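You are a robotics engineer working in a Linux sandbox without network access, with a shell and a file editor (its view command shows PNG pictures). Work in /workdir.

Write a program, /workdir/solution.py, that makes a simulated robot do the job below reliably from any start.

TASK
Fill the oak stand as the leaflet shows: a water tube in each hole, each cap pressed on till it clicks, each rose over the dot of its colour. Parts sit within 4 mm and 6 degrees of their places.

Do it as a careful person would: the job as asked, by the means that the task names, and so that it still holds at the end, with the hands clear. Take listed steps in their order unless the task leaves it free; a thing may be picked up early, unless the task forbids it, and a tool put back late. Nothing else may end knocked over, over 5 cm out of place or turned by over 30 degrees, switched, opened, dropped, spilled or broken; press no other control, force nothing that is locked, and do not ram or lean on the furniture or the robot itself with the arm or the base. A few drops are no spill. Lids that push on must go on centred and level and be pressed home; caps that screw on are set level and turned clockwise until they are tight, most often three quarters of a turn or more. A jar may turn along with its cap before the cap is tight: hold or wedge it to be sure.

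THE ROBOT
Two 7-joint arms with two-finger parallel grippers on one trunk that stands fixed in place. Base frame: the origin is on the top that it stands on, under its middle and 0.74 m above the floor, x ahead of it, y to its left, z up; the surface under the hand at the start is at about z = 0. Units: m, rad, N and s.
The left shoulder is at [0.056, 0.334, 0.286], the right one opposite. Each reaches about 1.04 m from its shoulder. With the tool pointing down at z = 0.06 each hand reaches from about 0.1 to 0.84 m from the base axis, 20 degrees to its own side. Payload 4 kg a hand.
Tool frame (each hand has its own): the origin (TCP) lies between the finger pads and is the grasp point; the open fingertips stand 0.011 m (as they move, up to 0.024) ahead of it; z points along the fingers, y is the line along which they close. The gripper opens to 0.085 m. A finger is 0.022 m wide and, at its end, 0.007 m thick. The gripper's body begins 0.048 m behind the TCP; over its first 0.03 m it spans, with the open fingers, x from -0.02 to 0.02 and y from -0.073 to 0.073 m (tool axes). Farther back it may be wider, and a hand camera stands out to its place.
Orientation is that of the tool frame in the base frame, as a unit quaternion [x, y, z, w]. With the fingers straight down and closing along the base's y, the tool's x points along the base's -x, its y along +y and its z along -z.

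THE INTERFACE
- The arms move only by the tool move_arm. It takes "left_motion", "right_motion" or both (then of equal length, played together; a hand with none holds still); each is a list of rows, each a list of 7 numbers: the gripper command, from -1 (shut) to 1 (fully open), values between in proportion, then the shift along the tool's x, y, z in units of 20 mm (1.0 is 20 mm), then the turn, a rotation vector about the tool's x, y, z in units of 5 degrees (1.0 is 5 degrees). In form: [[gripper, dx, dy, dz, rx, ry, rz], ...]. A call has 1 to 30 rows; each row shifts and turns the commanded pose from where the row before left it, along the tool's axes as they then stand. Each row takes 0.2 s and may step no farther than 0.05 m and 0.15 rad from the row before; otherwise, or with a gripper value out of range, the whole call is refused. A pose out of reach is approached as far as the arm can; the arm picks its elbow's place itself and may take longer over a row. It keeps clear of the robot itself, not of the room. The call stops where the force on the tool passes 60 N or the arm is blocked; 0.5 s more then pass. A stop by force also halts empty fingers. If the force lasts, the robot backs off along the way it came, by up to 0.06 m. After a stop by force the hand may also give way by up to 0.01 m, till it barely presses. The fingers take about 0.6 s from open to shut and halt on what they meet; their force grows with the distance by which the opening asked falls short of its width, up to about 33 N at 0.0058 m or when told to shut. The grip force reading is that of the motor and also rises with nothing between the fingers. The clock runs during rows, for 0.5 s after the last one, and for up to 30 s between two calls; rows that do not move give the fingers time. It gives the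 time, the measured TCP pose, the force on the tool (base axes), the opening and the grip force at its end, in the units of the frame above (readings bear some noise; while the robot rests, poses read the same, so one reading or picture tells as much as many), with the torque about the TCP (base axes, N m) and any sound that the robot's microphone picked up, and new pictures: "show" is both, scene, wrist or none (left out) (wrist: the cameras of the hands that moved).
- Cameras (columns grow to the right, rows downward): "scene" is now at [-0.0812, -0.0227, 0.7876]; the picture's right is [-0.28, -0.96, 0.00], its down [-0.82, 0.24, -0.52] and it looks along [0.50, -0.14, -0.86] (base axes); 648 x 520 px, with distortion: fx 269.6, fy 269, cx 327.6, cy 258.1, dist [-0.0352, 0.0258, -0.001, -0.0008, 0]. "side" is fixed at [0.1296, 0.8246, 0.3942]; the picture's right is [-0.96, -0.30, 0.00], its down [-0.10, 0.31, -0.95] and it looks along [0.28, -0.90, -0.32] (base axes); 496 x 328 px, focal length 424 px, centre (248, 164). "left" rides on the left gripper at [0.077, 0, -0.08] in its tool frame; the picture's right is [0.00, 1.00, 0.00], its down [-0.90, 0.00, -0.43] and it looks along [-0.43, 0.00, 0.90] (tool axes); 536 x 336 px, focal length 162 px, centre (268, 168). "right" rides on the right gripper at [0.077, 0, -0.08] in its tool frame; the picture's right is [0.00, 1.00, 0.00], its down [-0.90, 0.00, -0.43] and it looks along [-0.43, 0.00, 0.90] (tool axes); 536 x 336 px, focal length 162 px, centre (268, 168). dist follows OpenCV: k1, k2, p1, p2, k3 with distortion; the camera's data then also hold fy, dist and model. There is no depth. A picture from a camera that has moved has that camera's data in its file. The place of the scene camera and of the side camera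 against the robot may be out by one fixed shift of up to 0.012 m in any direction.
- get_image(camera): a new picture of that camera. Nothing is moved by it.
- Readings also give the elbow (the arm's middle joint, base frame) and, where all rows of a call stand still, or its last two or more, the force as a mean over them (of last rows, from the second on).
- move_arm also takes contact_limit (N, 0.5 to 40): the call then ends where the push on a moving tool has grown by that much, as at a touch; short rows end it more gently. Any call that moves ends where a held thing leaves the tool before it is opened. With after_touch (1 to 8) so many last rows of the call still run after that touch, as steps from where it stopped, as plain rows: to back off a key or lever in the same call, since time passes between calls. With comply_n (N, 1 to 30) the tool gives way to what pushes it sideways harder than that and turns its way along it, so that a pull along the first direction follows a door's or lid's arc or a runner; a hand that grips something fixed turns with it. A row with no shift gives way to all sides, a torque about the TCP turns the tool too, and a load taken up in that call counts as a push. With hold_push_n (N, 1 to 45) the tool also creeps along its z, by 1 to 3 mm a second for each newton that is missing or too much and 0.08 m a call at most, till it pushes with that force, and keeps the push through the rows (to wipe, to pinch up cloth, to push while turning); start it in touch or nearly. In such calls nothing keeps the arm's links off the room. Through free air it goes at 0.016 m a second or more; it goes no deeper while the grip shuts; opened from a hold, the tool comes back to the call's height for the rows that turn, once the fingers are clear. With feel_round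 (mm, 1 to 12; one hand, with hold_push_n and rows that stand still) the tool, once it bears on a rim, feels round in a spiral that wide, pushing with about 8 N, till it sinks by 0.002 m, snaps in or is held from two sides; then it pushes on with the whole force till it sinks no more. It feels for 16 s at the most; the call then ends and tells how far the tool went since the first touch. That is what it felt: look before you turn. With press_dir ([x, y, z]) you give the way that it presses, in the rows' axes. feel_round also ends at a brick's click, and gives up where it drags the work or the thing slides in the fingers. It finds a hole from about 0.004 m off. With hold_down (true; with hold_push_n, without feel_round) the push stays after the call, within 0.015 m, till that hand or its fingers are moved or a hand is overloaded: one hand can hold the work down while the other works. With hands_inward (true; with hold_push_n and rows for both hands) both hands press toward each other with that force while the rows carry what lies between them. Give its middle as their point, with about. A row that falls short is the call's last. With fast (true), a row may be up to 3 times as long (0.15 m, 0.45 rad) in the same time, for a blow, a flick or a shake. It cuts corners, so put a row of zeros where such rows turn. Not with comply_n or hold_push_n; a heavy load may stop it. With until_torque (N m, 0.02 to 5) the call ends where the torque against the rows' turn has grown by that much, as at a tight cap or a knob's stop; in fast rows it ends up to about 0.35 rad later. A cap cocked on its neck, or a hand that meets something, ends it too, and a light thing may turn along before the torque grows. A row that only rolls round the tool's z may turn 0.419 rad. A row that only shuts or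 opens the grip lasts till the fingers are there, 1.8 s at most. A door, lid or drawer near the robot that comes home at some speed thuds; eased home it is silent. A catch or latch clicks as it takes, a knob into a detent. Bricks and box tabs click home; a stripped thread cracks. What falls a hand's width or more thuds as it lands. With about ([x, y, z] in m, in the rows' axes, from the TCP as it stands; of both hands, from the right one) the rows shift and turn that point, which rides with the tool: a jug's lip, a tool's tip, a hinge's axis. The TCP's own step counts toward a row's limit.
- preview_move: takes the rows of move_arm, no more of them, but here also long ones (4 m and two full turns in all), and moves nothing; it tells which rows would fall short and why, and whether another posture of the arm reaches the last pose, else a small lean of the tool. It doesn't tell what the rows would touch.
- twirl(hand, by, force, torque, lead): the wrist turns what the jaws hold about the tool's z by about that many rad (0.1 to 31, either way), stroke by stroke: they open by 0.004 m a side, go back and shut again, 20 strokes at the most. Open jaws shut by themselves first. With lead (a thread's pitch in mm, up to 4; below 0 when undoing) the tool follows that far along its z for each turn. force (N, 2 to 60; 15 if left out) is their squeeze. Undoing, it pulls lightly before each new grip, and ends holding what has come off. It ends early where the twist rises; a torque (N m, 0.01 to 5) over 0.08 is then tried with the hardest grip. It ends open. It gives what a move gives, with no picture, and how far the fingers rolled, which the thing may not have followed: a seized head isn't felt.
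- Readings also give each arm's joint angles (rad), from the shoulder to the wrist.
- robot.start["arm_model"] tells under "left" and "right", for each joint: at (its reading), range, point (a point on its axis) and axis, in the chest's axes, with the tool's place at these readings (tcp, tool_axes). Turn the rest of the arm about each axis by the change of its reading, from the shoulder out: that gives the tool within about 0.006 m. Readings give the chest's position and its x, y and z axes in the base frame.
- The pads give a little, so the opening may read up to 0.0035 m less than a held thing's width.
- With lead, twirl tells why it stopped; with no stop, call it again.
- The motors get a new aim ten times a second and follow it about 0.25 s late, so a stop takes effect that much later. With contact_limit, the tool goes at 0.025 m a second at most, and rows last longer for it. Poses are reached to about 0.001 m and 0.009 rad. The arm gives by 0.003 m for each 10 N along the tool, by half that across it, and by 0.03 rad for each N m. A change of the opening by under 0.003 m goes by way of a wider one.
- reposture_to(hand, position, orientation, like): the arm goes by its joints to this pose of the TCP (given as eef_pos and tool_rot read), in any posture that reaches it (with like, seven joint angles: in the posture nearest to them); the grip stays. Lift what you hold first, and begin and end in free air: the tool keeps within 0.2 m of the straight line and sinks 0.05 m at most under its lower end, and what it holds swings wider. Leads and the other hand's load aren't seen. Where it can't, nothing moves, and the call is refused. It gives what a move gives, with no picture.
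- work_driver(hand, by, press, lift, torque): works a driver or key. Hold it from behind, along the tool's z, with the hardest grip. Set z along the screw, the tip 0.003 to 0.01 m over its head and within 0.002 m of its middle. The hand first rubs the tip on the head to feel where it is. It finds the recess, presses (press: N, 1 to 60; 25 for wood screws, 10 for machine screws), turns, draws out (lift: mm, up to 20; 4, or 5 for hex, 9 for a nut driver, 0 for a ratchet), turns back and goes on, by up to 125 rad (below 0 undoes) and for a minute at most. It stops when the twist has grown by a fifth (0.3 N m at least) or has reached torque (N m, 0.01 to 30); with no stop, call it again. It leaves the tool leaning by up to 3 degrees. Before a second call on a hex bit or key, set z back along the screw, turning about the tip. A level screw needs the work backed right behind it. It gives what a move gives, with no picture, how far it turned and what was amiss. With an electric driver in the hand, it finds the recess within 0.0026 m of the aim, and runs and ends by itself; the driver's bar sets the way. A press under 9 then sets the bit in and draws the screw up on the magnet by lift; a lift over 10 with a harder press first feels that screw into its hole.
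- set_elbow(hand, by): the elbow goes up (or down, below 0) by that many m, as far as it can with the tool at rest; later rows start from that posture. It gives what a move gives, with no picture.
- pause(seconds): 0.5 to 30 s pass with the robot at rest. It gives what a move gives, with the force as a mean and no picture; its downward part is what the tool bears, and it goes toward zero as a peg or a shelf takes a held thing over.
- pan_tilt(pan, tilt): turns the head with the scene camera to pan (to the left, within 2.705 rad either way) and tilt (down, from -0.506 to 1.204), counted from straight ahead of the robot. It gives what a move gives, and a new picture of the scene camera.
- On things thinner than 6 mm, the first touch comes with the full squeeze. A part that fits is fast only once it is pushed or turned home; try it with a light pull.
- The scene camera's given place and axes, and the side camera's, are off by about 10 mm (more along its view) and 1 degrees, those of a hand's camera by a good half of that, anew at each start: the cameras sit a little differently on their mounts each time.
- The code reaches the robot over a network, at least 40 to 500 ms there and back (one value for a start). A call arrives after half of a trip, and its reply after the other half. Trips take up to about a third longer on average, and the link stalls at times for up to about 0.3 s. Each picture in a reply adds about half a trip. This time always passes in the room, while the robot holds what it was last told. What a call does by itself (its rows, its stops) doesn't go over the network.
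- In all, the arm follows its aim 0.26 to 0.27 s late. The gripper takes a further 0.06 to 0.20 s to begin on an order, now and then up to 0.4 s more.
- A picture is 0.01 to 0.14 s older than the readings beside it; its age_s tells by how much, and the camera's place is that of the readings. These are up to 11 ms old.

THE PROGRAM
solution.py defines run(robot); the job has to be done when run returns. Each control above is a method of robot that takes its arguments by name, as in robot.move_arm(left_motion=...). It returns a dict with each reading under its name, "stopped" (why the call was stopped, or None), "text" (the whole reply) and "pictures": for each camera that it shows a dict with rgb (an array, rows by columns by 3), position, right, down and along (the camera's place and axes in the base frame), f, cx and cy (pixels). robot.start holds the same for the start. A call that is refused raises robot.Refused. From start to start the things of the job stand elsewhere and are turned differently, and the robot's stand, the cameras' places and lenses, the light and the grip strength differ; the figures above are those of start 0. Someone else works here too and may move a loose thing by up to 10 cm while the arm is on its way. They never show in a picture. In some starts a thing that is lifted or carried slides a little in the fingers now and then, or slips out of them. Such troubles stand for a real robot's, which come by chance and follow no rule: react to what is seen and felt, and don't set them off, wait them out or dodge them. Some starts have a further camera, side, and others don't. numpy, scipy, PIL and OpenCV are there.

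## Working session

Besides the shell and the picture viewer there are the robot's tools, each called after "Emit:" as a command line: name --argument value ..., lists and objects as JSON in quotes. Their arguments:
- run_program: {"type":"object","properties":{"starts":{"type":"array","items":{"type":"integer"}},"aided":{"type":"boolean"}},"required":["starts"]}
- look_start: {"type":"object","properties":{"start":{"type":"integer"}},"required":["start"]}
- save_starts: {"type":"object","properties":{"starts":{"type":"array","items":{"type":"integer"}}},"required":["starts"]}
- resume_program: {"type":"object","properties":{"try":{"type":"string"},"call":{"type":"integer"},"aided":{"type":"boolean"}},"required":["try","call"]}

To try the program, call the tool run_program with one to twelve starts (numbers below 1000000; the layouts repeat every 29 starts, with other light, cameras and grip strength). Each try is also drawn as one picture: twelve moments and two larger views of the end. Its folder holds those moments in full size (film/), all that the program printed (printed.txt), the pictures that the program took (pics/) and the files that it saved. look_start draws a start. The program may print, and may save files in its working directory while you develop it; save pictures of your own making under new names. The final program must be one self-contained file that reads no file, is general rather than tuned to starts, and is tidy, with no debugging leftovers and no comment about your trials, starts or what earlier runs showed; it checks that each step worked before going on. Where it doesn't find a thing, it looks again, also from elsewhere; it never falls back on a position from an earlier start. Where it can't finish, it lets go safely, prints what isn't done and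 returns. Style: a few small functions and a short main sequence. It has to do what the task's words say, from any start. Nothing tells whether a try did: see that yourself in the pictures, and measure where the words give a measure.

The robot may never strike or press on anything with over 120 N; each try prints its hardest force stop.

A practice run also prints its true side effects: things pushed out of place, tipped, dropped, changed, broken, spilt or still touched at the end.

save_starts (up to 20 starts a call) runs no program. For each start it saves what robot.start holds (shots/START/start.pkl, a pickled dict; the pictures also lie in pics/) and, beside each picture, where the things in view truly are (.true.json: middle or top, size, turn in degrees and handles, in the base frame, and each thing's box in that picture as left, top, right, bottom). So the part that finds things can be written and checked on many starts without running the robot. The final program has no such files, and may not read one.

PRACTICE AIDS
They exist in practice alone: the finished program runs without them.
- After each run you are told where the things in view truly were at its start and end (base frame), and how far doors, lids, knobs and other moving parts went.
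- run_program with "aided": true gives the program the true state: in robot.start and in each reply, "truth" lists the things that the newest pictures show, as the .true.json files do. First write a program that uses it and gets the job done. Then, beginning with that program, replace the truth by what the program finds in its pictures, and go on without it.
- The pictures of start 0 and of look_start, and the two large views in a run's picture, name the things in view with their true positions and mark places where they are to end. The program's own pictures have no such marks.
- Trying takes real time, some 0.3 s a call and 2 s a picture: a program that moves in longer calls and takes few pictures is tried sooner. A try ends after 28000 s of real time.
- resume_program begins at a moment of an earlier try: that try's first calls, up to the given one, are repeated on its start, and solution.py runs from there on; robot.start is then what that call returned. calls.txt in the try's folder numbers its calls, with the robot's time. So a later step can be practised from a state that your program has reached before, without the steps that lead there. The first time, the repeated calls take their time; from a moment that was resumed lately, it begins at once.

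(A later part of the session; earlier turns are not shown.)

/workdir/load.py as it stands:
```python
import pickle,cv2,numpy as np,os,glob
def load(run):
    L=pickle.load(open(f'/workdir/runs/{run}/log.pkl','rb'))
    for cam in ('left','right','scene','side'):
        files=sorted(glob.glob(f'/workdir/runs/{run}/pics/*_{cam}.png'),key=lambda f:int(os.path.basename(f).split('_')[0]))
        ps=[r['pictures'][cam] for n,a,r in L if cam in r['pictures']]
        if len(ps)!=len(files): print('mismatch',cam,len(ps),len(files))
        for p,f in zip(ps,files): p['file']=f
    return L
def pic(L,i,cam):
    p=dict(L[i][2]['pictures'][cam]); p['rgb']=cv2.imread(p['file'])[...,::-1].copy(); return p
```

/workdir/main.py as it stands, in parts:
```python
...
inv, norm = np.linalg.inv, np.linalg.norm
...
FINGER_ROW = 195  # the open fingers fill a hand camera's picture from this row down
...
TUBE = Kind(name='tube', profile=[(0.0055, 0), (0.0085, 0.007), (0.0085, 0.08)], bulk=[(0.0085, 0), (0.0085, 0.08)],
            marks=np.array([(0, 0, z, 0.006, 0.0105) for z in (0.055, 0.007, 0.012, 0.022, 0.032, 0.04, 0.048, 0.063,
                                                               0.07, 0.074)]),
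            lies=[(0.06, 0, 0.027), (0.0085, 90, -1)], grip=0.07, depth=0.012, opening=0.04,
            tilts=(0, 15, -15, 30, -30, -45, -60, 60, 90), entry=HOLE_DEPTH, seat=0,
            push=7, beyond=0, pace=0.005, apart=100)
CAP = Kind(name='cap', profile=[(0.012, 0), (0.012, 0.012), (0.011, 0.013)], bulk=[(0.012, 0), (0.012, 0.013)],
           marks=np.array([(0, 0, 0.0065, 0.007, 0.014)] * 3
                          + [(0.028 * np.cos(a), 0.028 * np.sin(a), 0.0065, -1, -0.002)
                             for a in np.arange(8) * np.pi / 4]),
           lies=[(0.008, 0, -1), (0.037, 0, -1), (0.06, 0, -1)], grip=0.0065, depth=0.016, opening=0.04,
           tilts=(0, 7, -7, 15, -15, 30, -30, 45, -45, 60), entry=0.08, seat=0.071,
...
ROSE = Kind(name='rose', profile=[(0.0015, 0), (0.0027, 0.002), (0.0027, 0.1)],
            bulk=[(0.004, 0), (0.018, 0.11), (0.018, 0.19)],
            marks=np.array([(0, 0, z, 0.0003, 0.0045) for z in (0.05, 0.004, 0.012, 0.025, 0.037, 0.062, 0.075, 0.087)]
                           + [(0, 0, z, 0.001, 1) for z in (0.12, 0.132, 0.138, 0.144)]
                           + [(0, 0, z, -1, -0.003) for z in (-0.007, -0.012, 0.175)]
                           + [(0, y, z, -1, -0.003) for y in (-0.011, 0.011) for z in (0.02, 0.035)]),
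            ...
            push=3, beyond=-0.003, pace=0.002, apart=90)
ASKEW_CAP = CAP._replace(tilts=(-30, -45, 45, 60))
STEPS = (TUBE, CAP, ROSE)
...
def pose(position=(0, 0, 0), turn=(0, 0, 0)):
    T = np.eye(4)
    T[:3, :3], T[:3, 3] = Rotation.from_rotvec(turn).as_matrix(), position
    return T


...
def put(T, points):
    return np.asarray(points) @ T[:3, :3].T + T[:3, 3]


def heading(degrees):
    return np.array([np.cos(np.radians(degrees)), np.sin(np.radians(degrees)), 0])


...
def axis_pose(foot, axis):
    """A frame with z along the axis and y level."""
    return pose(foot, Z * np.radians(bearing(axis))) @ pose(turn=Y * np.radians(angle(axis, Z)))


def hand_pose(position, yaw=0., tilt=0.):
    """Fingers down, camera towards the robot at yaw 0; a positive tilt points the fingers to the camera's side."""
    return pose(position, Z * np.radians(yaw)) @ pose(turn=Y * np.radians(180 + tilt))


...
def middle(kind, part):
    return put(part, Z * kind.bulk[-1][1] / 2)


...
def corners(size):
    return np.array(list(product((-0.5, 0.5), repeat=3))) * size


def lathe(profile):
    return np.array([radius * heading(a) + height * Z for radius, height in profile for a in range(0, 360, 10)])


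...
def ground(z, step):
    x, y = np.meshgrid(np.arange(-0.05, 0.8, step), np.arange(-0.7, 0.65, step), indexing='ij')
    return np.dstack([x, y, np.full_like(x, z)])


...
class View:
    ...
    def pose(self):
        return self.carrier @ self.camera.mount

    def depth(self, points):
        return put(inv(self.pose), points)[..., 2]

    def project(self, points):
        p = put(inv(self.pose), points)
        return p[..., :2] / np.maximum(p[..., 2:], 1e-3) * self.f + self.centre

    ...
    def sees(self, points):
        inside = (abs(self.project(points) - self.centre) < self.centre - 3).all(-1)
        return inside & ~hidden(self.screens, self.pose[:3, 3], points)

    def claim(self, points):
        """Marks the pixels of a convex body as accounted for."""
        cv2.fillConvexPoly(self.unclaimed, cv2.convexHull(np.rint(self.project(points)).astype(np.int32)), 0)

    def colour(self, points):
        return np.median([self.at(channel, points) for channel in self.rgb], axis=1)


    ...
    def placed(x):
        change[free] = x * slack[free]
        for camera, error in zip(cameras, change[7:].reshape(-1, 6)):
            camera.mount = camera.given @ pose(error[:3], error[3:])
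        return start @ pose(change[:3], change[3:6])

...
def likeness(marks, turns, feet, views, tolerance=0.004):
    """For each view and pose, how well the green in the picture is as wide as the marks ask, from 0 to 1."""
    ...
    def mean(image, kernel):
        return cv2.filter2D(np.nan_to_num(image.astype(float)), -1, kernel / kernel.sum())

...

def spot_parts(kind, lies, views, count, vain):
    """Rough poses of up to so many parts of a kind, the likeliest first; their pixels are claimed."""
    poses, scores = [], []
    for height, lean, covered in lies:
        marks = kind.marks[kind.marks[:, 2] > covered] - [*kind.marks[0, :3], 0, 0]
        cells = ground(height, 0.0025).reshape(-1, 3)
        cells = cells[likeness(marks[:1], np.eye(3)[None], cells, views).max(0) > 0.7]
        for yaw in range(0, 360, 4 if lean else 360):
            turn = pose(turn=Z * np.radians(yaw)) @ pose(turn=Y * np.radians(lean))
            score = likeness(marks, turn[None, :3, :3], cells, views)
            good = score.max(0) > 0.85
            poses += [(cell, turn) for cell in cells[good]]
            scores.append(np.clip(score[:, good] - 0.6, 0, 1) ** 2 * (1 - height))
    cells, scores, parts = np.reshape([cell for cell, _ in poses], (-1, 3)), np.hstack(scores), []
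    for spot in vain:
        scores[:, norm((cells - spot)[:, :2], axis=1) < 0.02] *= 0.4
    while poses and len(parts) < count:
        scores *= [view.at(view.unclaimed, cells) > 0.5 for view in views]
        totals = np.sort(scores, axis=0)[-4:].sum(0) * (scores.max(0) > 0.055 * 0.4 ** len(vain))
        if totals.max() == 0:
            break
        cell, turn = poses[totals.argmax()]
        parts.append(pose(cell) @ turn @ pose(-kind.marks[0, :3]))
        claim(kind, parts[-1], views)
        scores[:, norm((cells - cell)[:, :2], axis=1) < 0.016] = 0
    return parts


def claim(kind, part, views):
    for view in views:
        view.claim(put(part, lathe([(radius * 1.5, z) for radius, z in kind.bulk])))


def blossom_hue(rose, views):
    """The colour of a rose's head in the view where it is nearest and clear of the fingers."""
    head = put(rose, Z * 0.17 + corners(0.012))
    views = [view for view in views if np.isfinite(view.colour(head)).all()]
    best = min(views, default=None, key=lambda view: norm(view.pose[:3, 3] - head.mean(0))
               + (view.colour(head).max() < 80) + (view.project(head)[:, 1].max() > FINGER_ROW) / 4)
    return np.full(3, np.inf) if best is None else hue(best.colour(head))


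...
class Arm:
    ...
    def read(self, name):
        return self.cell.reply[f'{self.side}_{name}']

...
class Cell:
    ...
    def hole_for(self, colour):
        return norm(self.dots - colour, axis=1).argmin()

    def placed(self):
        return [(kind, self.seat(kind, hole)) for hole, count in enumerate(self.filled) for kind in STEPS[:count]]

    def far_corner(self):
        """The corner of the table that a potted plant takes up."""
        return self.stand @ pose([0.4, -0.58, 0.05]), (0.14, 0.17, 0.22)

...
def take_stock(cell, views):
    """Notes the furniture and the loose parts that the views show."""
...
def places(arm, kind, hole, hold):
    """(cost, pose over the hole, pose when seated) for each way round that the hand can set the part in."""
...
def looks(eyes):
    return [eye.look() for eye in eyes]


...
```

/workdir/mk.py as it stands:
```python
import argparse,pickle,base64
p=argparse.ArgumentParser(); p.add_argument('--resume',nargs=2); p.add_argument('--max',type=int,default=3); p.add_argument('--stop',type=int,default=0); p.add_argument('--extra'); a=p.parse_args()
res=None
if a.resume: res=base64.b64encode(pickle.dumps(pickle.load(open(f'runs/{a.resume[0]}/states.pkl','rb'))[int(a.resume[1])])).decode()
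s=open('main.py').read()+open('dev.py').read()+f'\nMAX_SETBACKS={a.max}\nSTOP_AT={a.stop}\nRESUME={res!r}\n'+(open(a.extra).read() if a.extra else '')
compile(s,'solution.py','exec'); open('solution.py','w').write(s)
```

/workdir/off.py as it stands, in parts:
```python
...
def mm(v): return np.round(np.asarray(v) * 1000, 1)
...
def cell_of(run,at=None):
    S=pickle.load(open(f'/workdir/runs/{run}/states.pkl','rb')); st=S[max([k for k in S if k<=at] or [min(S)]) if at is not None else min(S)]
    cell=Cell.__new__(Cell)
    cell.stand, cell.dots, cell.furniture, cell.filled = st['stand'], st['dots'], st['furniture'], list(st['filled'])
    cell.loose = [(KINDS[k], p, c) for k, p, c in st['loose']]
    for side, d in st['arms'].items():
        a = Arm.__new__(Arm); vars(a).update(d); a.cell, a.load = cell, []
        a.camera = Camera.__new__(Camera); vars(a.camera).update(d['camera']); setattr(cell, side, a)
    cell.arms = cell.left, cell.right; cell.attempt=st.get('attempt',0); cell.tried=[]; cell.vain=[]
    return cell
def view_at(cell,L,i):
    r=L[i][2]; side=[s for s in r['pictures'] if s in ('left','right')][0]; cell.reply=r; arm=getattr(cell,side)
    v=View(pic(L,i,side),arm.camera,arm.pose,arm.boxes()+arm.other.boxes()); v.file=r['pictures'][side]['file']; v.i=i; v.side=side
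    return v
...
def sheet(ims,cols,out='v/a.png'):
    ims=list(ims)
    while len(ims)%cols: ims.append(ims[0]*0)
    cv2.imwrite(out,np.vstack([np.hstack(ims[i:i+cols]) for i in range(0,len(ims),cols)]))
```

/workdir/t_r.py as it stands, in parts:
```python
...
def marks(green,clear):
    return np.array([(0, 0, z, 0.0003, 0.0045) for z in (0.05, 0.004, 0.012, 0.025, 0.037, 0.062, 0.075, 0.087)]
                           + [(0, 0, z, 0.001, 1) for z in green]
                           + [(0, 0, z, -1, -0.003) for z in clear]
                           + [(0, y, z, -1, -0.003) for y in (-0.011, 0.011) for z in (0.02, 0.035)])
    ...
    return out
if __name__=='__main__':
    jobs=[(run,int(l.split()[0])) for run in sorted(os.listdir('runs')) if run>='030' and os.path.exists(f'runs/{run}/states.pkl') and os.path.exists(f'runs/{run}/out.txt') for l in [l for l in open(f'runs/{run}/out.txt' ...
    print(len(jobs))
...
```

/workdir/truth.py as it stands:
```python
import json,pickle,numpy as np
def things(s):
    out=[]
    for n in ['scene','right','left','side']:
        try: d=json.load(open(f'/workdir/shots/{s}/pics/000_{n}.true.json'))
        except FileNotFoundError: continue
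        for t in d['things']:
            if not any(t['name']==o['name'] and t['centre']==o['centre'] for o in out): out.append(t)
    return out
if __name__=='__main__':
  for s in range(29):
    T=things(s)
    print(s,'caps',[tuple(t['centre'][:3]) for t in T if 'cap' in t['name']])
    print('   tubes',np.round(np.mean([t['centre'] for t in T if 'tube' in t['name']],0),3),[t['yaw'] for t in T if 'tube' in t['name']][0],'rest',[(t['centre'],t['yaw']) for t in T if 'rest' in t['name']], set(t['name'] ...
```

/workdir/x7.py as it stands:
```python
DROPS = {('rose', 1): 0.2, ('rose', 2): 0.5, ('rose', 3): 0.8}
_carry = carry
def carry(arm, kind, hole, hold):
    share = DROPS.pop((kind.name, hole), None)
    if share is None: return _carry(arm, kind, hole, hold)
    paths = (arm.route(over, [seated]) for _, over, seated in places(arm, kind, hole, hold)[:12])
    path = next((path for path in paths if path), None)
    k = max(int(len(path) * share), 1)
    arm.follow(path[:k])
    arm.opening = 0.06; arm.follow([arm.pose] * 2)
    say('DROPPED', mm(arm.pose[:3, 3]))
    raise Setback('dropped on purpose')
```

View /workdir/v/a.png

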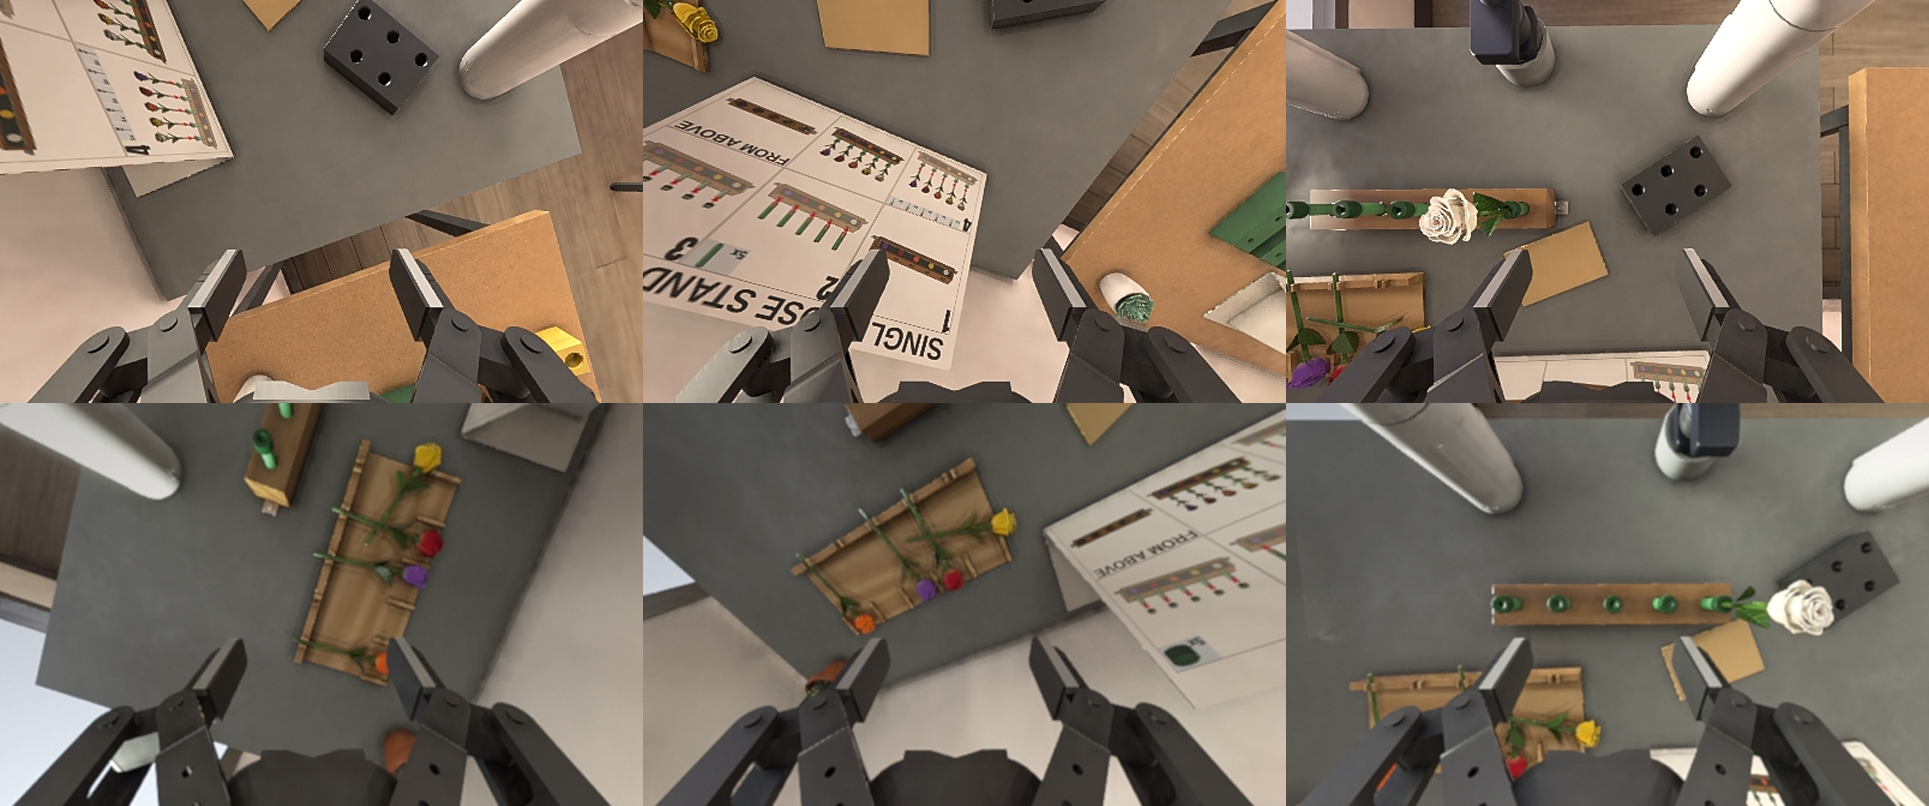

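```bash
cd /workdir; cat > t_rs.py <<'E'
from off import *
import main,re,sys
def stock_views(run,k):
    L=load(run); txt=open(f'runs/{run}/out.txt').read()
    for m in list(re.finditer(r'(\d+) STOCK (\d+)',txt))[k]:
        at,n=int(m.group(1)),int(m.group(2)); cell=cell_of(run,at); ids=looks(L,0,at)
        ids=ids[:n] if at<130 and min(pickle.load(open(f'runs/{run}/states.pkl','rb')))>50 else ids[-n:]
        views=[view_at(cell,L,i) for i in ids]
        truth=[t['centre'] for i in ids for t in L[i][2].get('truth') or [] if 'single' in t['name'] and t['centre'][2]<0.1]
        yield at,cell,views,truth
def roses(cell,views):
    for view in views:
        view.unclaimed[:] = 1
        view.claim(put(cell.furniture[-1][0], corners([0, 0.42, 0.28]) - 0.05 * X + 0.012 * Z))
        view.claim(put(cell.far_corner()[0], corners([0.07, 0.12, 0.17])))
    for kind, part in cell.placed(): claim(kind, part, views)
    if min(cell.filled)==0:
        spot_parts(TUBE,TUBE.lies[:1],views,5,[])
    R=main.ROSE
    return spot_parts(R,R.lies[:None if cell.attempt else 1],views,sum(c<3 for c in cell.filled),[])
def show(cell,views,truth):
    out=[]
    for p in roses(cell,views):
        c=blossom_hue(p,views); m=middle(ROSE,p); d=norm(cell.dots-c,axis=1)
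        e=''
        if truth:
            t=min(truth,key=lambda t:norm(t-m)); e=' along %+.0f off %.0f'%((m-t)@p[:3,2]*1000,norm(np.cross(m-t,p[:3,2]))*1000)
        out.append((d.argmin(),f'{d.argmin()}/{d.min():.2f} {np.rint(m*1000).astype(int).tolist()}{e}'))
    return ' | '.join(o[1] for o in sorted(out))
if __name__=='__main__':
    old=main.ROSE
    new=old._replace(marks=np.vstack([old.marks,[(0,0,z,-1,-0.002) for z in (0.162,0.168)]]))
    for at,cell,views,truth in stock_views('055_start297',slice(0,3)):
        for R in (old,new):
            main.ROSE=R; print(at,show(cell,views,truth),flush=True)
E
time python3 t_rs.py
```

```text
102 2/0.12 [459, -261, 34] along +19 off 1 | 2/0.12 [472, -514, 26] along +2 off 3 | 3/0.04 [462, -298, 26] along -2 off 2 | 4/0.04 [464, -361, 26] along +6 off 4
102 2/0.10 [456, -278, 15] along -16 off 17 | 2/0.12 [472, -514, 26] along +2 off 3 | 3/0.04 [462, -298, 26] along -2 off 2 | 4/0.04 [464, -361, 26] along +6 off 4
124 2/0.06 [456, -280, 15] along -14 off 16 | 2/0.15 [475, -514, 26] along +4 off 2 | 3/0.04 [460, -298, 26] along -4 off 2 | 4/0.08 [462, -364, 26] along +3 off 4
124 2/0.06 [456, -280, 15] along -14 off 16 | 2/0.15 [475, -514, 26] along +4 off 2 | 3/0.04 [460, -298, 26] along -4 off 2 | 4/0.08 [462, -364, 26] along +3 off 4
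156 2/0.09 [457, -266, 34] along +24 off 1 | 2/0.14 [472, -514, 26] along +2 off 3 | 3/0.03 [460, -298, 26] along -4 off 2 | 4/0.05 [462, -361, 26] along +4 off 5
156 2/0.08 [452, -280, 39] along -15 off 18 | 2/0.14 [472, -514, 26] along +2 off 3 | 3/0.03 [460, -298, 26] along -4 off 2 | 4/0.05 [462, -361, 26] along +4 off 5
real	1m29.067s
user	1m29.059s
sys	0m0.152s
```

```bash
cd /workdir; cat > t_rs2.py <<'E'
from t_rs import *
np.set_printoptions(precision=1,linewidth=220)
ims=[]
for at,cell,views,truth in stock_views('055_start297',slice(0,2)):
    T=axis_pose([0.465,-0.244,0.027],heading(75)*np.sin(np.radians(97))+Z*np.cos(np.radians(97)))@pose(-Z*0.095)
    for v in views:
        pts=put(T,ROSE.marks[:,:3]); inset=v.at(v.inset,pts)*v.depth(pts)/v.f
        if np.isfinite(inset).all():
            print(v.i,likeness(ROSE.marks,T[None,:3,:3],T[None,:3,3],[v])[0].round(2).tolist(),inset*1000, v.colour(put(T,Z*0.17+corners(0.012))))
            im=cv2.imread(v.file).copy(); im2=im.copy(); im2[v.inset>0]=(0,255,0)
            for x in (im,im2):
                c=np.rint(v.project(put(T,Z*0.09))).astype(int); x=cv2.copyMakeBorder(x,90,90,90,90,0)[c[1]:c[1]+180,c[0]:c[0]+180]
                ims.append(cv2.resize(x,None,fx=2.6,fy=2.6,interpolation=cv2.INTER_NEAREST))
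sheet(ims[:12],4)
print(ROSE.marks[:,2]*1000)
E
python3 t_rs2.py
```

```text
91 [0.71] [  4.4   1.2   0.8   1.7   2.1   2.4   2.7   2.   -9.6 -18.4 -23.5 -28.9  -1.3   4.3 -60.6  -9.3  -8.2  -6.2  -4.1] [57.3 58.  64.6]
96 [0.9] [  1.   -1.    0.7  -1.8   4.    1.5   1.3   0.6   2.8   2.6   2.7   3.9  -9.3 -14.  -19.  -11.2  -2.6  -5.9   2.7] [149.7 121.7  18.3]
99 [0.88] [  0.5  -2.4  -2.2  -0.4  -0.    0.7   1.1  -0.6   2.7   3.1   3.1   3.1  -8.6 -10.  -24.8 -12.7  -7.   -4.6  -0.9] [169.3 139.7  26.2]
102 [0.83] [  2.9 -34.8 -26.5 -13.1  -0.8   2.9   2.7   2.6   4.    3.    2.8   3.  -41.6 -38.4 -26.1 -22.1  -9.3 -18.4  -5.4] [204.9 168.4  36.4]
113 [0.69] [  2.9   0.1   0.5   1.7   1.8  -0.4  -4.7   2.6 -11.  -17.8 -23.1 -28.3  -5.9  -0.5 -57.3  -9.6  -8.8  -5.9  -3.1] [73.  73.8 81.2]
118 [0.88] [  1.4  -0.3  -0.2  -3.4   1.6   0.8   1.7   0.7   3.5   2.6   3.    3.4  -8.8 -13.  -21.2 -11.3  -5.   -6.4   1.2] [153.3 125.9  21. ]
121 [0.92] [  2.   -2.3  -0.6  -0.1   0.3   1.2   0.5  -0.    2.4   2.8   3.3   3.1  -9.5  -6.7 -25.1 -11.9  -8.7  -5.5  -1.1] [164.  134.9  25.7]
124 [0.58] [-44.2 -20.7 -29.5 -41.8 -41.1 -35.8 -22.2  -9.6   3.2   2.7   3.    3.3  -8.7  -3.3 -26.2 -39.2 -51.8 -32.9 -30.2] [186.2 153.8  30. ]
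[ 50.   4.  12.  25.  37.  62.  75.  87. 120. 132. 138. 144.  -7. -12. 175.  20.  35.  20.  35.]
```

View /workdir/v/a.png

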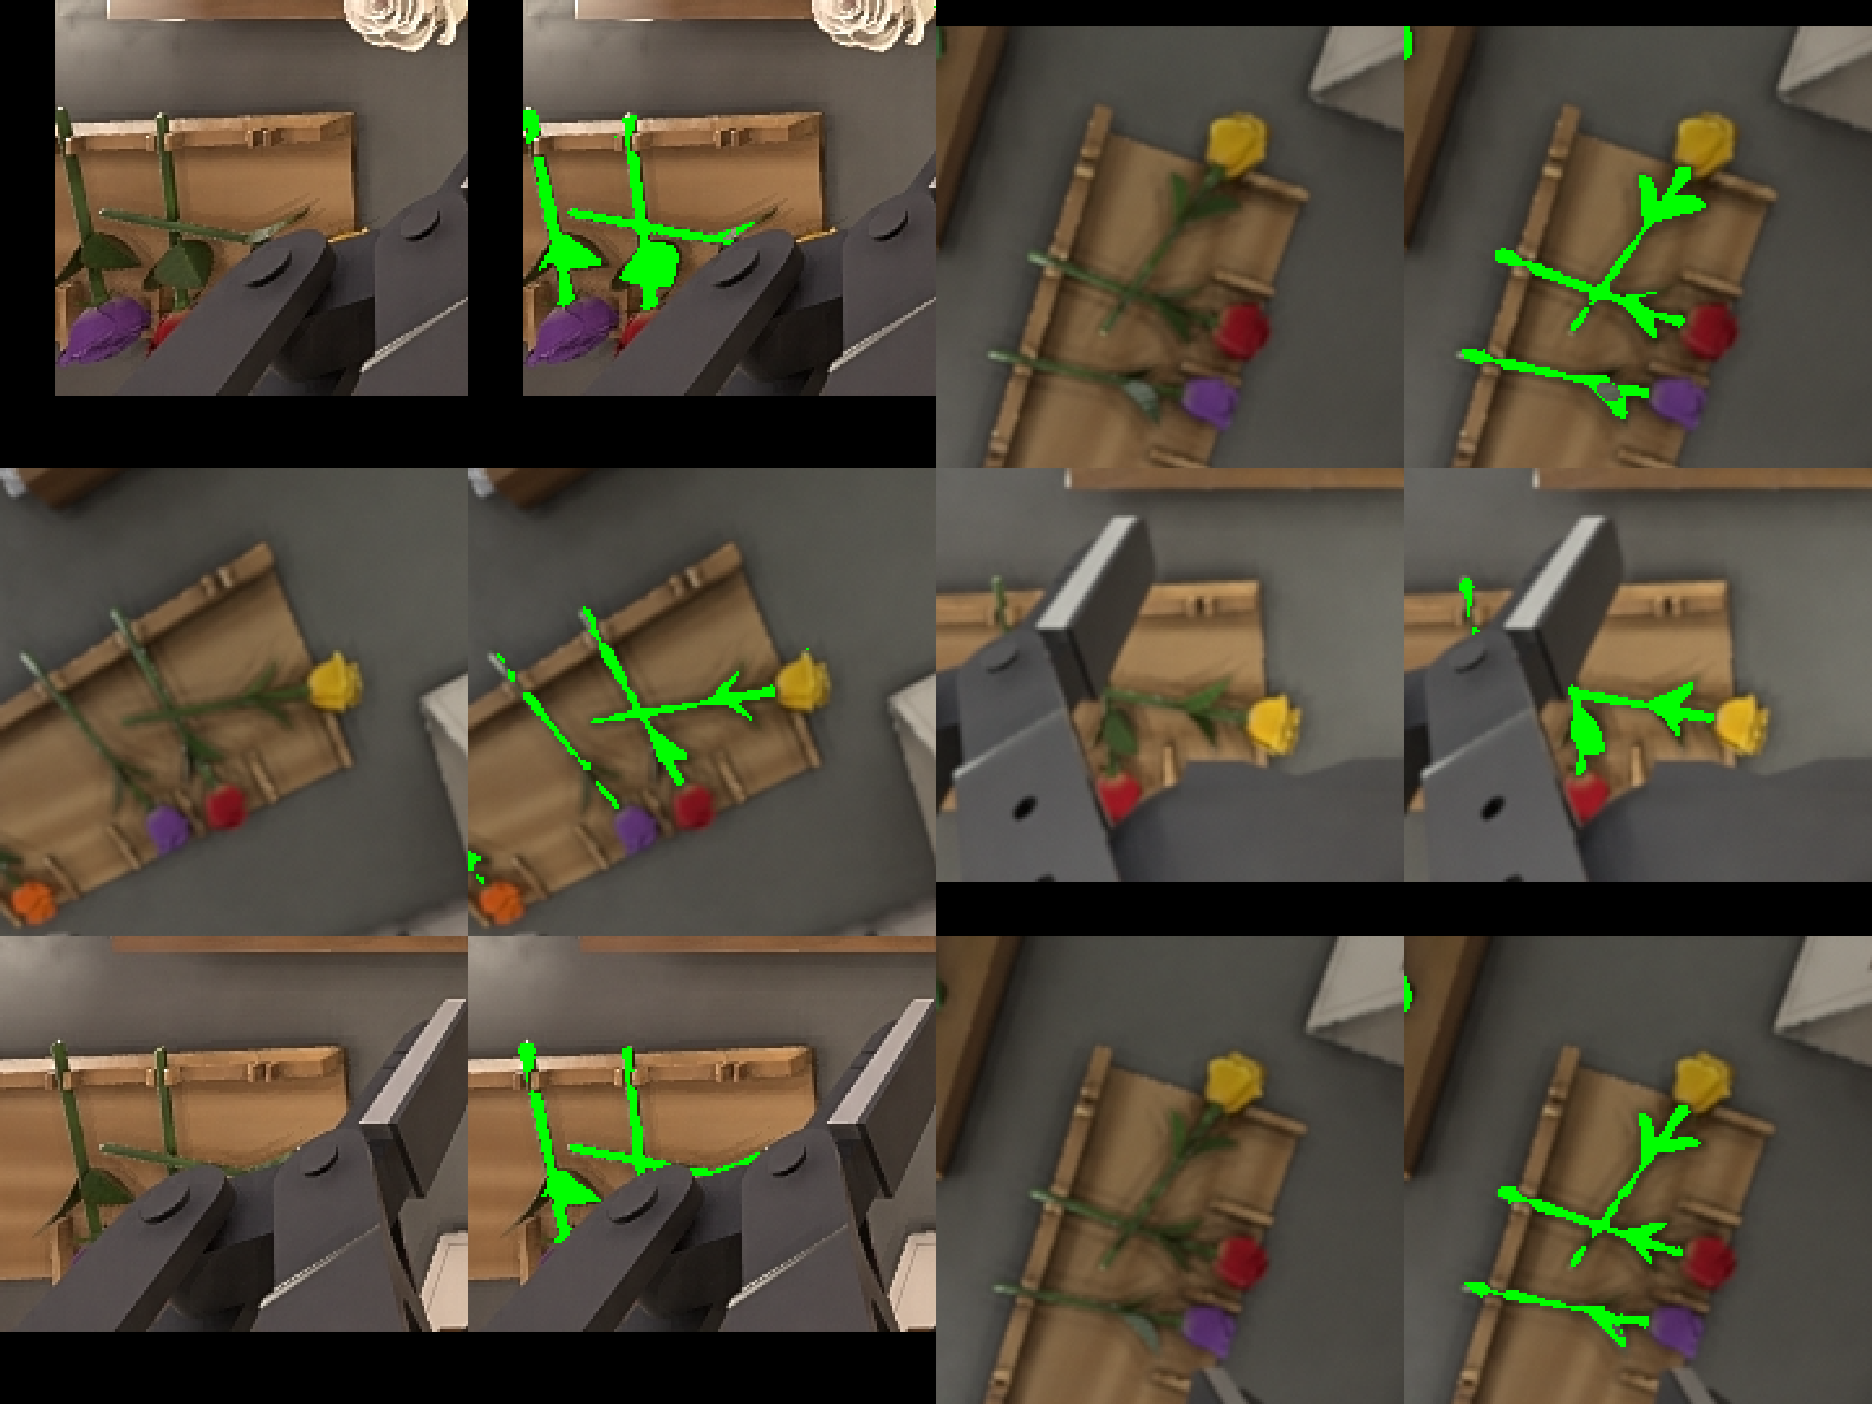

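```bash
cd /workdir; cat > t_rs3.py <<'E'
from t_rs import *
import glob,os
np.set_printoptions(precision=2,linewidth=220)
D={}
for d in sorted(glob.glob('runs/03[689]_*')+glob.glob('runs/04[0125]_*')):
    run=os.path.basename(d)
    try: S=pickle.load(open(d+'/states.pkl','rb')); L=load(run)
    except Exception: continue
    if not S or min(S)<50: continue
    cell=cell_of(run); views=[view_at(cell,L,i) for i in looks(L,0,min(S))[:6]]
    for kind,p,c in cell.loose:
        if kind is not ROSE: continue
        for v in views:
            if likeness(ROSE.marks,p[None,:3,:3],p[None,:3,3],[v])[0,0]<0.88: continue
            for name,z in ((cell.hole_for(c),0.168),('foot',-0.02),('wood',None)):
                pt=put(p,Z*z) if z else put(p,[0.02,0.03,0.05])
                col=np.array([v.at(cv2.blur(ch,(3,3)),pt[None])[0] for ch in v.rgb])
                if np.isfinite(col).all() and v.sees(pt): D.setdefault(name,[]).append((np.ptp(col)/col.max(),col.mean()/np.median(v.light[:FINGER_ROW]),col[2]/col[1],col.mean()))
for k,v in D.items():
    v=np.array(v); print(k,len(v),*[n+str(np.percentile(v[:,j],[0,5,50,95,100])) for j,n in enumerate(('sat','rel','b/g','light'))])
E
time python3 t_rs3.py
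```

```text
foot 297 sat[0.   0.01 0.04 0.46 0.58] rel[0.37 0.52 0.95 1.21 1.77] b/g[0.59 0.71 1.01 1.03 1.05] light[ 40.84  53.2   98.3  159.35 188.18]
wood 295 sat[0.21 0.3  0.39 0.45 0.47] rel[0.58 0.74 0.96 1.17 1.36] b/g[0.67 0.7  0.73 0.81 0.89] light[ 59.18  72.54  97.92 157.69 177.98]
1 47 sat[0.75 0.78 0.84 0.92 0.94] rel[0.86 0.9  1.09 1.43 1.55] b/g[0.08 0.1  0.19 0.25 0.3 ] light[ 73.68  84.91 119.66 148.22 163.64]
4 46 sat[0.5  0.55 0.57 0.6  0.61] rel[0.68 0.71 0.87 0.98 1.01] b/g[2.01 2.21 2.35 2.5  2.54] light[ 60.59  65.87  85.83 123.68 127.1 ]
3 50 sat[0.75 0.77 0.83 0.87 0.89] rel[0.41 0.49 0.57 0.65 0.68] b/g[1.29 1.32 1.51 1.7  1.95] light[37.39 40.81 57.76 85.54 95.24]
0 49 sat[0.09 0.1  0.13 0.16 0.18] rel[1.01 1.32 1.55 1.79 2.04] b/g[0.88 0.89 0.91 0.93 0.95] light[117.84 125.82 157.87 218.02 225.25]
2 39 sat[0.79 0.82 0.88 0.92 0.94] rel[0.47 0.62 0.79 1.03 1.19] b/g[0.15 0.2  0.28 0.37 0.41] light[ 54.47  59.87  84.24 123.86 131.28]
real	0m5.232s
user	0m5.043s
sys	0m0.135s
```

```bash
cd /workdir; python3 - <<'E'
s=open('main.py').read()
def rep(a,b):
    global s
    assert s.count(a)==1,(s.count(a),a)
    s=s.replace(a,b)
a=s.index("def spot_parts("); b=s.index("def blossom_hue(")
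s=s[:a]+'''def petals(view):
    """How much each pixel looks like a petal: more vivid than wood, bluish, or whiter than the table."""
    r, g, b = view.rgb
    vivid = np.ptp(view.rgb, axis=0) / (view.rgb.max(0) + 5)
    white = (vivid < 0.25) & (view.light > 1.25 * np.median(view.light[:FINGER_ROW]))
    return cv2.blur(((vivid > 0.63) & (r > g) | (b > 1.6 * g + 5) | white).astype(float), (5, 5))


def candidates(kind, lies, views):
    """The poses at which a part of this kind may lie, and how well each view supports each of them."""
    poses, scores = [], []
    for height, lean, covered in lies:
        marks = kind.marks[kind.marks[:, 2] > covered] - [*kind.marks[0, :3], 0, 0]
        cells = ground(height, 0.0025).reshape(-1, 3)
        cells = cells[likeness(marks[:1], np.eye(3)[None], cells, views).max(0) > 0.7]
        for yaw in range(0, 360, 4 if lean else 360):
            turn = pose(turn=Z * np.radians(yaw)) @ pose(turn=Y * np.radians(lean))
            score = likeness(marks, turn[None, :3, :3], cells, views)
            good = score.max(0) > 0.85
            poses += [pose(cell) @ turn @ pose(-kind.marks[0, :3]) for cell in cells[good]]
            scores.append(np.clip(score[:, good] - 0.6, 0, 1) ** 2 * (1 - height))
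    return np.reshape(poses, (-1, 4, 4)), np.hstack(scores)


def spot_parts(kind, lies, views, count, vain):
    """Rough poses of up to so many parts of a kind, the likeliest first; roses, which may cross, go by their heads."""
    (poses, scores), parts = candidates(kind, lies, views), []
    spots = keys = poses[:, :3] @ [*kind.marks[0, :3], 1]
    if kind is ROSE:
        keys = poses[:, :3] @ [0, 0, ROSE.grip, 1]
        scores *= [0.5 + np.nan_to_num(view.at(petals(view), keys)) / 2 for view in views]
    for spot in vain:
        scores[:, norm((spots - spot)[:, :2], axis=1) < 0.02] *= 0.4
    while len(poses) and len(parts) < count:
        scores *= [view.at(view.unclaimed, keys) > 0.5 for view in views]
        totals = np.sort(scores, axis=0)[-4:].sum(0) * (scores.max(0) > 0.055 * 0.4 ** len(vain))
        if totals.max() == 0:
            break
        parts.append(poses[totals.argmax()])
        claim(ROSE_HEAD if kind is ROSE else kind.bulk, parts[-1], views)
        scores[:, norm((keys - keys[totals.argmax()])[:, :2], axis=1) < 0.016] = 0
    for part in parts:
        claim(kind.bulk, part, views)
    return parts


def claim(bulk, part, views):
    for view in views:
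        view.claim(put(part, lathe([(radius * 1.5, z) for radius, z in bulk])))


'''+s[b:]
rep("        claim(kind, part, views)\n    for kind in (TUBE","        claim(kind.bulk, part, views)\n    for kind in (TUBE")
rep("ASKEW_CAP = CAP","ROSE_HEAD = [(0.012, 0.14), (0.012, 0.195)]\nASKEW_CAP = CAP")
open('main.py','w').write(s)
E
awk 'length>120' main.py
python3 - <<'E'
import re
s=open('/workdir/t_rs.py').read()
s=s.replace("claim(kind, part, views)","claim(kind.bulk, part, views)")
s=s[:s.index("if __name__")]+'''if __name__=='__main__':
    for run in sys.argv[3:]:
        for at,cell,views,truth in stock_views(run,slice(int(sys.argv[1]),int(sys.argv[2]))):
            t=time.time(); print(run,at,cell.filled,cell.attempt,show(cell,views,truth),'%.0fs'%(time.time()-t),flush=True)
'''
open('/workdir/t_rs.py','w').write(s)
E
time python3 t_rs.py 0 4 055_start297;  python3 t_rs.py 0 2 049_start297
```

```text
055_start297 102 [3, 2, 2, 2, 2] 1 1/0.10 [464, -250, 26] along -6 off 1 | 2/0.11 [470, -514, 26] along -1 off 3 | 3/0.04 [462, -298, 26] along -2 off 2 | 4/0.04 [464, -361, 26] along +6 off 4 15s
055_start297 124 [3, 2, 2, 2, 2] 2 1/0.09 [463, -246, 26] along -3 off 1 | 2/0.15 [475, -514, 26] along +4 off 2 | 3/0.04 [460, -298, 26] along -4 off 2 | 4/0.09 [462, -361, 26] along +4 off 5 15s
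055_start297 156 [3, 2, 2, 2, 2] 3 1/0.08 [463, -246, 26] along -3 off 1 | 2/0.14 [472, -514, 26] along +2 off 3 | 3/0.02 [465, -298, 26] along +1 off 2 | 4/0.05 [462, -361, 26] along +4 off 5 16s
055_start297 188 [3, 2, 2, 2, 2] 4 1/0.06 [463, -241, 26] along +2 off 2 | 2/0.14 [472, -514, 26] along +2 off 3 | 3/0.04 [462, -298, 26] along -2 off 2 | 4/0.05 [464, -361, 26] along +6 off 4 16s
049_start297 77 [2, 2, 2, 2, 2] 3 0/0.05 [392, -375, 15] | 0/0.27 [424, -368, 39] | 1/0.09 [462, -214, 26] | 2/0.12 [472, -514, 26] | 3/0.01 [465, -298, 26] 18s
049_start297 159 [2, 2, 2, 2, 2] 4 0/0.26 [427, -412, 26] | 1/0.08 [459, -206, 26] | 2/0.14 [467, -507, 26] | 3/0.03 [462, -290, 26] | 4/0.05 [449, -356, 26] 18s
real	1m2.130s
user	1m2.102s
sys	0m0.107s
```

```bash
cd /workdir; python3 - <<'E'
s=open('main.py').read()
def rep(a,b):
    global s
    assert s.count(a)==1,(s.count(a),a)
    s=s.replace(a,b)
rep("more vivid than wood, bluish, or whiter than the table.","more vivid than wood, bluish, or whiter than what is round it.")
rep("(view.light > 1.25 * np.median(view.light[:FINGER_ROW]))","(view.light > 1.2 * cv2.medianBlur(view.light.clip(0, 255).astype(np.uint8), 71))")
rep("[0.5 + np.nan_to_num(view.at(petals(view), keys)) / 2 for view in views]","[0.35 + 0.65 * np.nan_to_num(view.at(petals(view), keys)) for view in views]")
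open('main.py','w').write(s)
E
awk 'length>120' main.py
cat > t_rs4.py <<'E'
from t_rs import *
import glob,os
for d in sorted(glob.glob('runs/03[689]_*')+glob.glob('runs/04[0125]_*')):
    run=os.path.basename(d)
    try: S=pickle.load(open(d+'/states.pkl','rb')); L=load(run)
    except Exception: continue
    if not S or min(S)<50: continue
    cell=cell_of(run); views=[view_at(cell,L,i) for i in looks(L,0,min(S))[:6]]
    old=list(cell.loose); take_stock(cell,views); out=[]
    P=[petals(v) for v in views]
    for kind,p,c in old:
        same=[(norm(middle(k,q)-middle(kind,p)),q,cc) for k,q,cc in cell.loose if k is kind]
        e,q,cc=min(same,key=lambda x:x[0])
        if kind is ROSE:
            sc=[np.clip(likeness(ROSE.marks,q[None,:3,:3],q[None,:3,3],[v])[0,0]-0.6,0,1)**2*(0.35+0.65*np.nan_to_num(v.at(pp,put(q,Z*0.168)[None])[0])) for v,pp in zip(views,P)]
            out.append((cell.hole_for(c),f'{cell.hole_for(c)}>{cell.hole_for(cc)} {e*1000:.0f}mm {sorted(sc)[-1]:.2f},{sorted(sc)[-2]:.2f}'))
        elif e>0.004: out.append((9,f'{kind.name} {e*1000:.0f}'))
    print(run,len(cell.loose),' | '.join(o[1] for o in sorted(out)),flush=True)
E
time python3 t_rs4.py
```

```text
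036_start16 15 0>0 0mm 0.15,0.09 | 1>1 0mm 0.16,0.16 | 2>2 2mm 0.16,0.08 | 3>3 0mm 0.16,0.15 | 4>4 0mm 0.14,0.13
036_start21 15 0>0 0mm 0.16,0.16 | 1>1 0mm 0.16,0.16 | 2>2 2mm 0.15,0.13 | 3>3 0mm 0.16,0.16 | 4>4 0mm 0.16,0.14
036_start26 15 0>0 0mm 0.15,0.14 | 1>1 0mm 0.16,0.13 | 2>2 2mm 0.16,0.12 | 3>3 2mm 0.16,0.16 | 4>4 0mm 0.15,0.12
036_start8 15 0>0 0mm 0.16,0.15 | 1>1 3mm 0.16,0.16 | 2>2 0mm 0.12,0.06 | 3>3 5mm 0.15,0.12 | 4>4 4mm 0.12,0.12
038_start26 15 0>0 2mm 0.15,0.12 | 1>1 5mm 0.16,0.15 | 2>2 0mm 0.16,0.12 | 3>3 3mm 0.16,0.16 | 4>4 0mm 0.15,0.14
038_start3 15 0>0 4mm 0.15,0.13 | 1>1 0mm 0.16,0.16 | 2>2 0mm 0.16,0.15 | 3>3 0mm 0.16,0.15 | 4>4 6mm 0.16,0.14
038_start8 15 0>0 0mm 0.16,0.14 | 1>1 3mm 0.16,0.15 | 2>2 2mm 0.09,0.05 | 3>3 0mm 0.14,0.12 | 4>4 4mm 0.13,0.12
038_start9 15 0>0 5mm 0.16,0.15 | 1>1 3mm 0.16,0.11 | 2>2 3mm 0.14,0.13 | 3>3 0mm 0.16,0.16 | 4>4 0mm 0.16,0.16
039_start4 15 0>0 0mm 0.15,0.13 | 1>1 0mm 0.16,0.16 | 2>2 3mm 0.16,0.14 | 3>3 2mm 0.16,0.15 | 4>4 0mm 0.15,0.14
039_start8 15 0>0 0mm 0.16,0.14 | 1>1 0mm 0.16,0.16 | 2>2 2mm 0.13,0.06 | 3>3 0mm 0.14,0.14 | 4>4 4mm 0.16,0.12
041_start12 15 0>0 0mm 0.16,0.14 | 1>1 0mm 0.16,0.16 | 2>2 0mm 0.13,0.12 | 3>3 0mm 0.16,0.16 | 4>4 0mm 0.16,0.15
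041_start20 15 0>0 0mm 0.16,0.16 | 1>1 0mm 0.16,0.16 | 2>2 2mm 0.16,0.14 | 3>3 0mm 0.16,0.15 | 4>4 4mm 0.16,0.10
042_start323 15 0>0 0mm 0.14,0.12 | 1>1 6mm 0.16,0.14 | 2>2 4mm 0.16,0.10 | 3>3 3mm 0.16,0.13 | 4>4 0mm 0.16,0.15
042_start327 15 0>0 6mm 0.14,0.13 | 1>1 0mm 0.16,0.15 | 2>2 0mm 0.14,0.08 | 3>3 5mm 0.16,0.15 | 4>4 0mm 0.16,0.16
042_start328 15 0>0 0mm 0.14,0.09 | 0>2 35mm 0.09,0.05 | 1>1 1mm 0.16,0.13 | 3>3 6mm 0.16,0.14 | 4>4 4mm 0.15,0.11
042_start331 15 0>0 4mm 0.13,0.07 | 1>1 5mm 0.15,0.15 | 2>2 5mm 0.13,0.12 | 3>3 0mm 0.16,0.15 | 4>4 4mm 0.16,0.11
042_start339 15 0>0 0mm 0.16,0.11 | 0>4 25mm 0.12,0.08 | 1>1 5mm 0.16,0.08 | 2>2 1mm 0.12,0.04 | 3>3 0mm 0.15,0.12
042_start341 15 0>0 3mm 0.16,0.11 | 1>1 4mm 0.15,0.12 | 2>2 6mm 0.13,0.10 | 3>3 0mm 0.16,0.15 | 4>4 0mm 0.16,0.12
045_start295 15 0>0 0mm 0.16,0.15 | 1>1 0mm 0.16,0.16 | 2>2 0mm 0.15,0.14 | 3>3 3mm 0.16,0.16 | 4>4 0mm 0.16,0.16
045_start297 15 0>0 0mm 0.11,0.10 | 1>1 3mm 0.16,0.15 | 2>2 0mm 0.15,0.04 | 3>3 0mm 0.15,0.14 | 4>4 0mm 0.16,0.10
045_start300 15 0>0 0mm 0.15,0.12 | 1>1 3mm 0.16,0.15 | 2>2 0mm 0.09,0.08 | 3>3 3mm 0.15,0.14 | 4>4 3mm 0.15,0.09
045_start303 15 0>0 0mm 0.16,0.16 | 1>1 0mm 0.16,0.16 | 2>2 0mm 0.15,0.13 | 3>3 0mm 0.16,0.16 | 4>4 0mm 0.15,0.11
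045_start308 15 0>0 0mm 0.16,0.16 | 1>1 0mm 0.16,0.16 | 2>2 0mm 0.15,0.14 | 3>3 0mm 0.16,0.15 | 4>4 0mm 0.16,0.15
045_start314 15 0>0 0mm 0.16,0.16 | 1>1 0mm 0.16,0.16 | 2>2 2mm 0.13,0.12 | 3>3 0mm 0.16,0.15 | 4>4 4mm 0.16,0.12
real	2m11.593s
user	2m11.064s
sys	0m0.592s
```

```bash
cd /workdir; cat > t_mid.py <<'E'
from off import *
for run in ('045_start297','045_start295','045_start303','042_start331'):
    L=load(run); S=pickle.load(open(f'runs/{run}/states.pkl','rb')); k=max(S); cell=cell_of(run,k); cell.reply=L[k][2]; cell.loose=[]
    out=[]
    for hole in range(5):
        cell.filled=[3]*5; cell.filled[hole]=2
        out.append([len(places(arm,ROSE,hole,inv(hand_pose(Z*ROSE.grip,0,tilt)@pose(-Z*ROSE.depth)))) for arm in cell.arms for tilt in ROSE.tilts])
    print(run,mm(cell.stand[:3,3]),out)
E
python3 t_mid.py
```

```text
045_start297 [ 265.1 -129.9   52. ] [[11, 8, 17, 6, 4, 6], [0, 0, 0, 0, 0, 0], [0, 0, 0, 0, 0, 0], [0, 0, 0, 0, 0, 0], [0, 0, 0, 18, 15, 22]]
045_start295 [265.  -29.9  52. ] [[11, 10, 16, 4, 4, 4], [0, 0, 0, 0, 0, 0], [0, 0, 0, 0, 0, 0], [0, 0, 0, 0, 0, 0], [2, 2, 2, 16, 13, 18]]
045_start303 [264.9 -30.   52. ] [[10, 9, 12, 4, 4, 4], [0, 0, 0, 0, 0, 0], [0, 0, 0, 0, 0, 0], [0, 0, 0, 0, 0, 0], [2, 2, 2, 16, 13, 18]]
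042_start331 [ 265.  -129.9   52. ] [[10, 7, 13, 6, 4, 6], [0, 0, 0, 0, 0, 0], [0, 0, 0, 0, 0, 0], [0, 0, 0, 0, 0, 0], [0, 0, 0, 18, 15, 22]]
```

```bash
cd /workdir; python3 mk.py --resume 045_start297 469 --max 7 --extra x7.py
```

```text
(no output)
```

Emit:
resume_program --try "045_start297" --call 469 --aided true

```text
start 297: the program ran to its end; ended at 1672 s after 485 calls; force stops 0; side effects: tube rose1 broken; tube rose2 broken; picture: runs/056_start297/film.png
truly, at the start (base frame, m): water tube middle [0.176, 0.286, 0.045], turned -57.0 degrees; single rose middle [0.47, -0.444, 0.027], turned -88.0 degrees; water tube middle [0.206, 0.239, 0.045], turned -57.0 degrees; single rose middle [0.461, -0.217, 0.026], turned -81.0 degrees; water tube middle [0.236, 0.192, 0.045], turned -57.0 degrees; single rose middle [0.472, -0.518, 0.027], turned -86.0 degrees; water tube middle [0.238, 0.293, 0.045], turned -57.0 degrees; single rose middle [0.465, -0.297, 0.027], turned -89.0 degrees; water tube middle [0.268, 0.245, 0.045], turned -57.0 degrees; single rose middle [0.467, -0.37, 0.029], turned -84.0 degrees; pierced cap middle [0.467, -0.09, 0.007], turned -177.0 degrees; pierced cap middle [0.316, -0.023, 0.007], turned 73.0 degrees; pierced cap middle [0.421, -0.113, 0.007], turned 20.0 degrees; pierced cap middle [0.392, 0.142, 0.009], turned 0.0 degrees; pierced cap middle [0.398, 0.244, 0.007], turned 50.0 degrees; stem rest middle [0.474, -0.37, 0.018], turned -88.0 degrees
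truly, at the end (base frame, m): water tube middle [0.265, -0.058, 0.052], turned -27.0 degrees; single rose middle [0.264, 0.015, 0.11], turned 6.0 degrees; water tube middle [0.264, -0.202, 0.052], turned -42.0 degrees; single rose middle [0.262, -0.058, 0.11], turned 174.0 degrees; water tube middle [0.265, -0.275, 0.052], turned -96.0 degrees; single rose middle [0.267, -0.128, 0.11], turned 20.0 degrees; water tube middle [0.265, 0.015, 0.052], turned 16.0 degrees; single rose middle [0.044, -0.213, 0.017], turned -142.0 degrees; water tube middle [0.265, -0.13, 0.052], turned -63.0 degrees; single rose middle [0.459, -0.366, 0.03], turned -82.0 degrees; pierced cap middle [0.265, -0.13, 0.09], turned -176.0 degrees; pierced cap middle [0.265, -0.275, 0.09], turned -144.0 degrees; pierced cap middle [0.264, -0.202, 0.09], turned 22.0 degrees; pierced cap middle [0.265, -0.058, 0.09], turned -4.0 degrees; pierced cap middle [0.265, 0.015, 0.09], turned 48.0 degrees; tube block middle [0.23, 0.254, 0.015], turned -57.0 degrees
hole 2: dropped on purpose
hole 3: dropped on purpose
hole 3: the rose did not come up
hole 4: dropped on purpose
hole 4: there is no room at the rose
hole 4: there is no room at the rose
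hole 4: there is no room at the rose
stopped early
```

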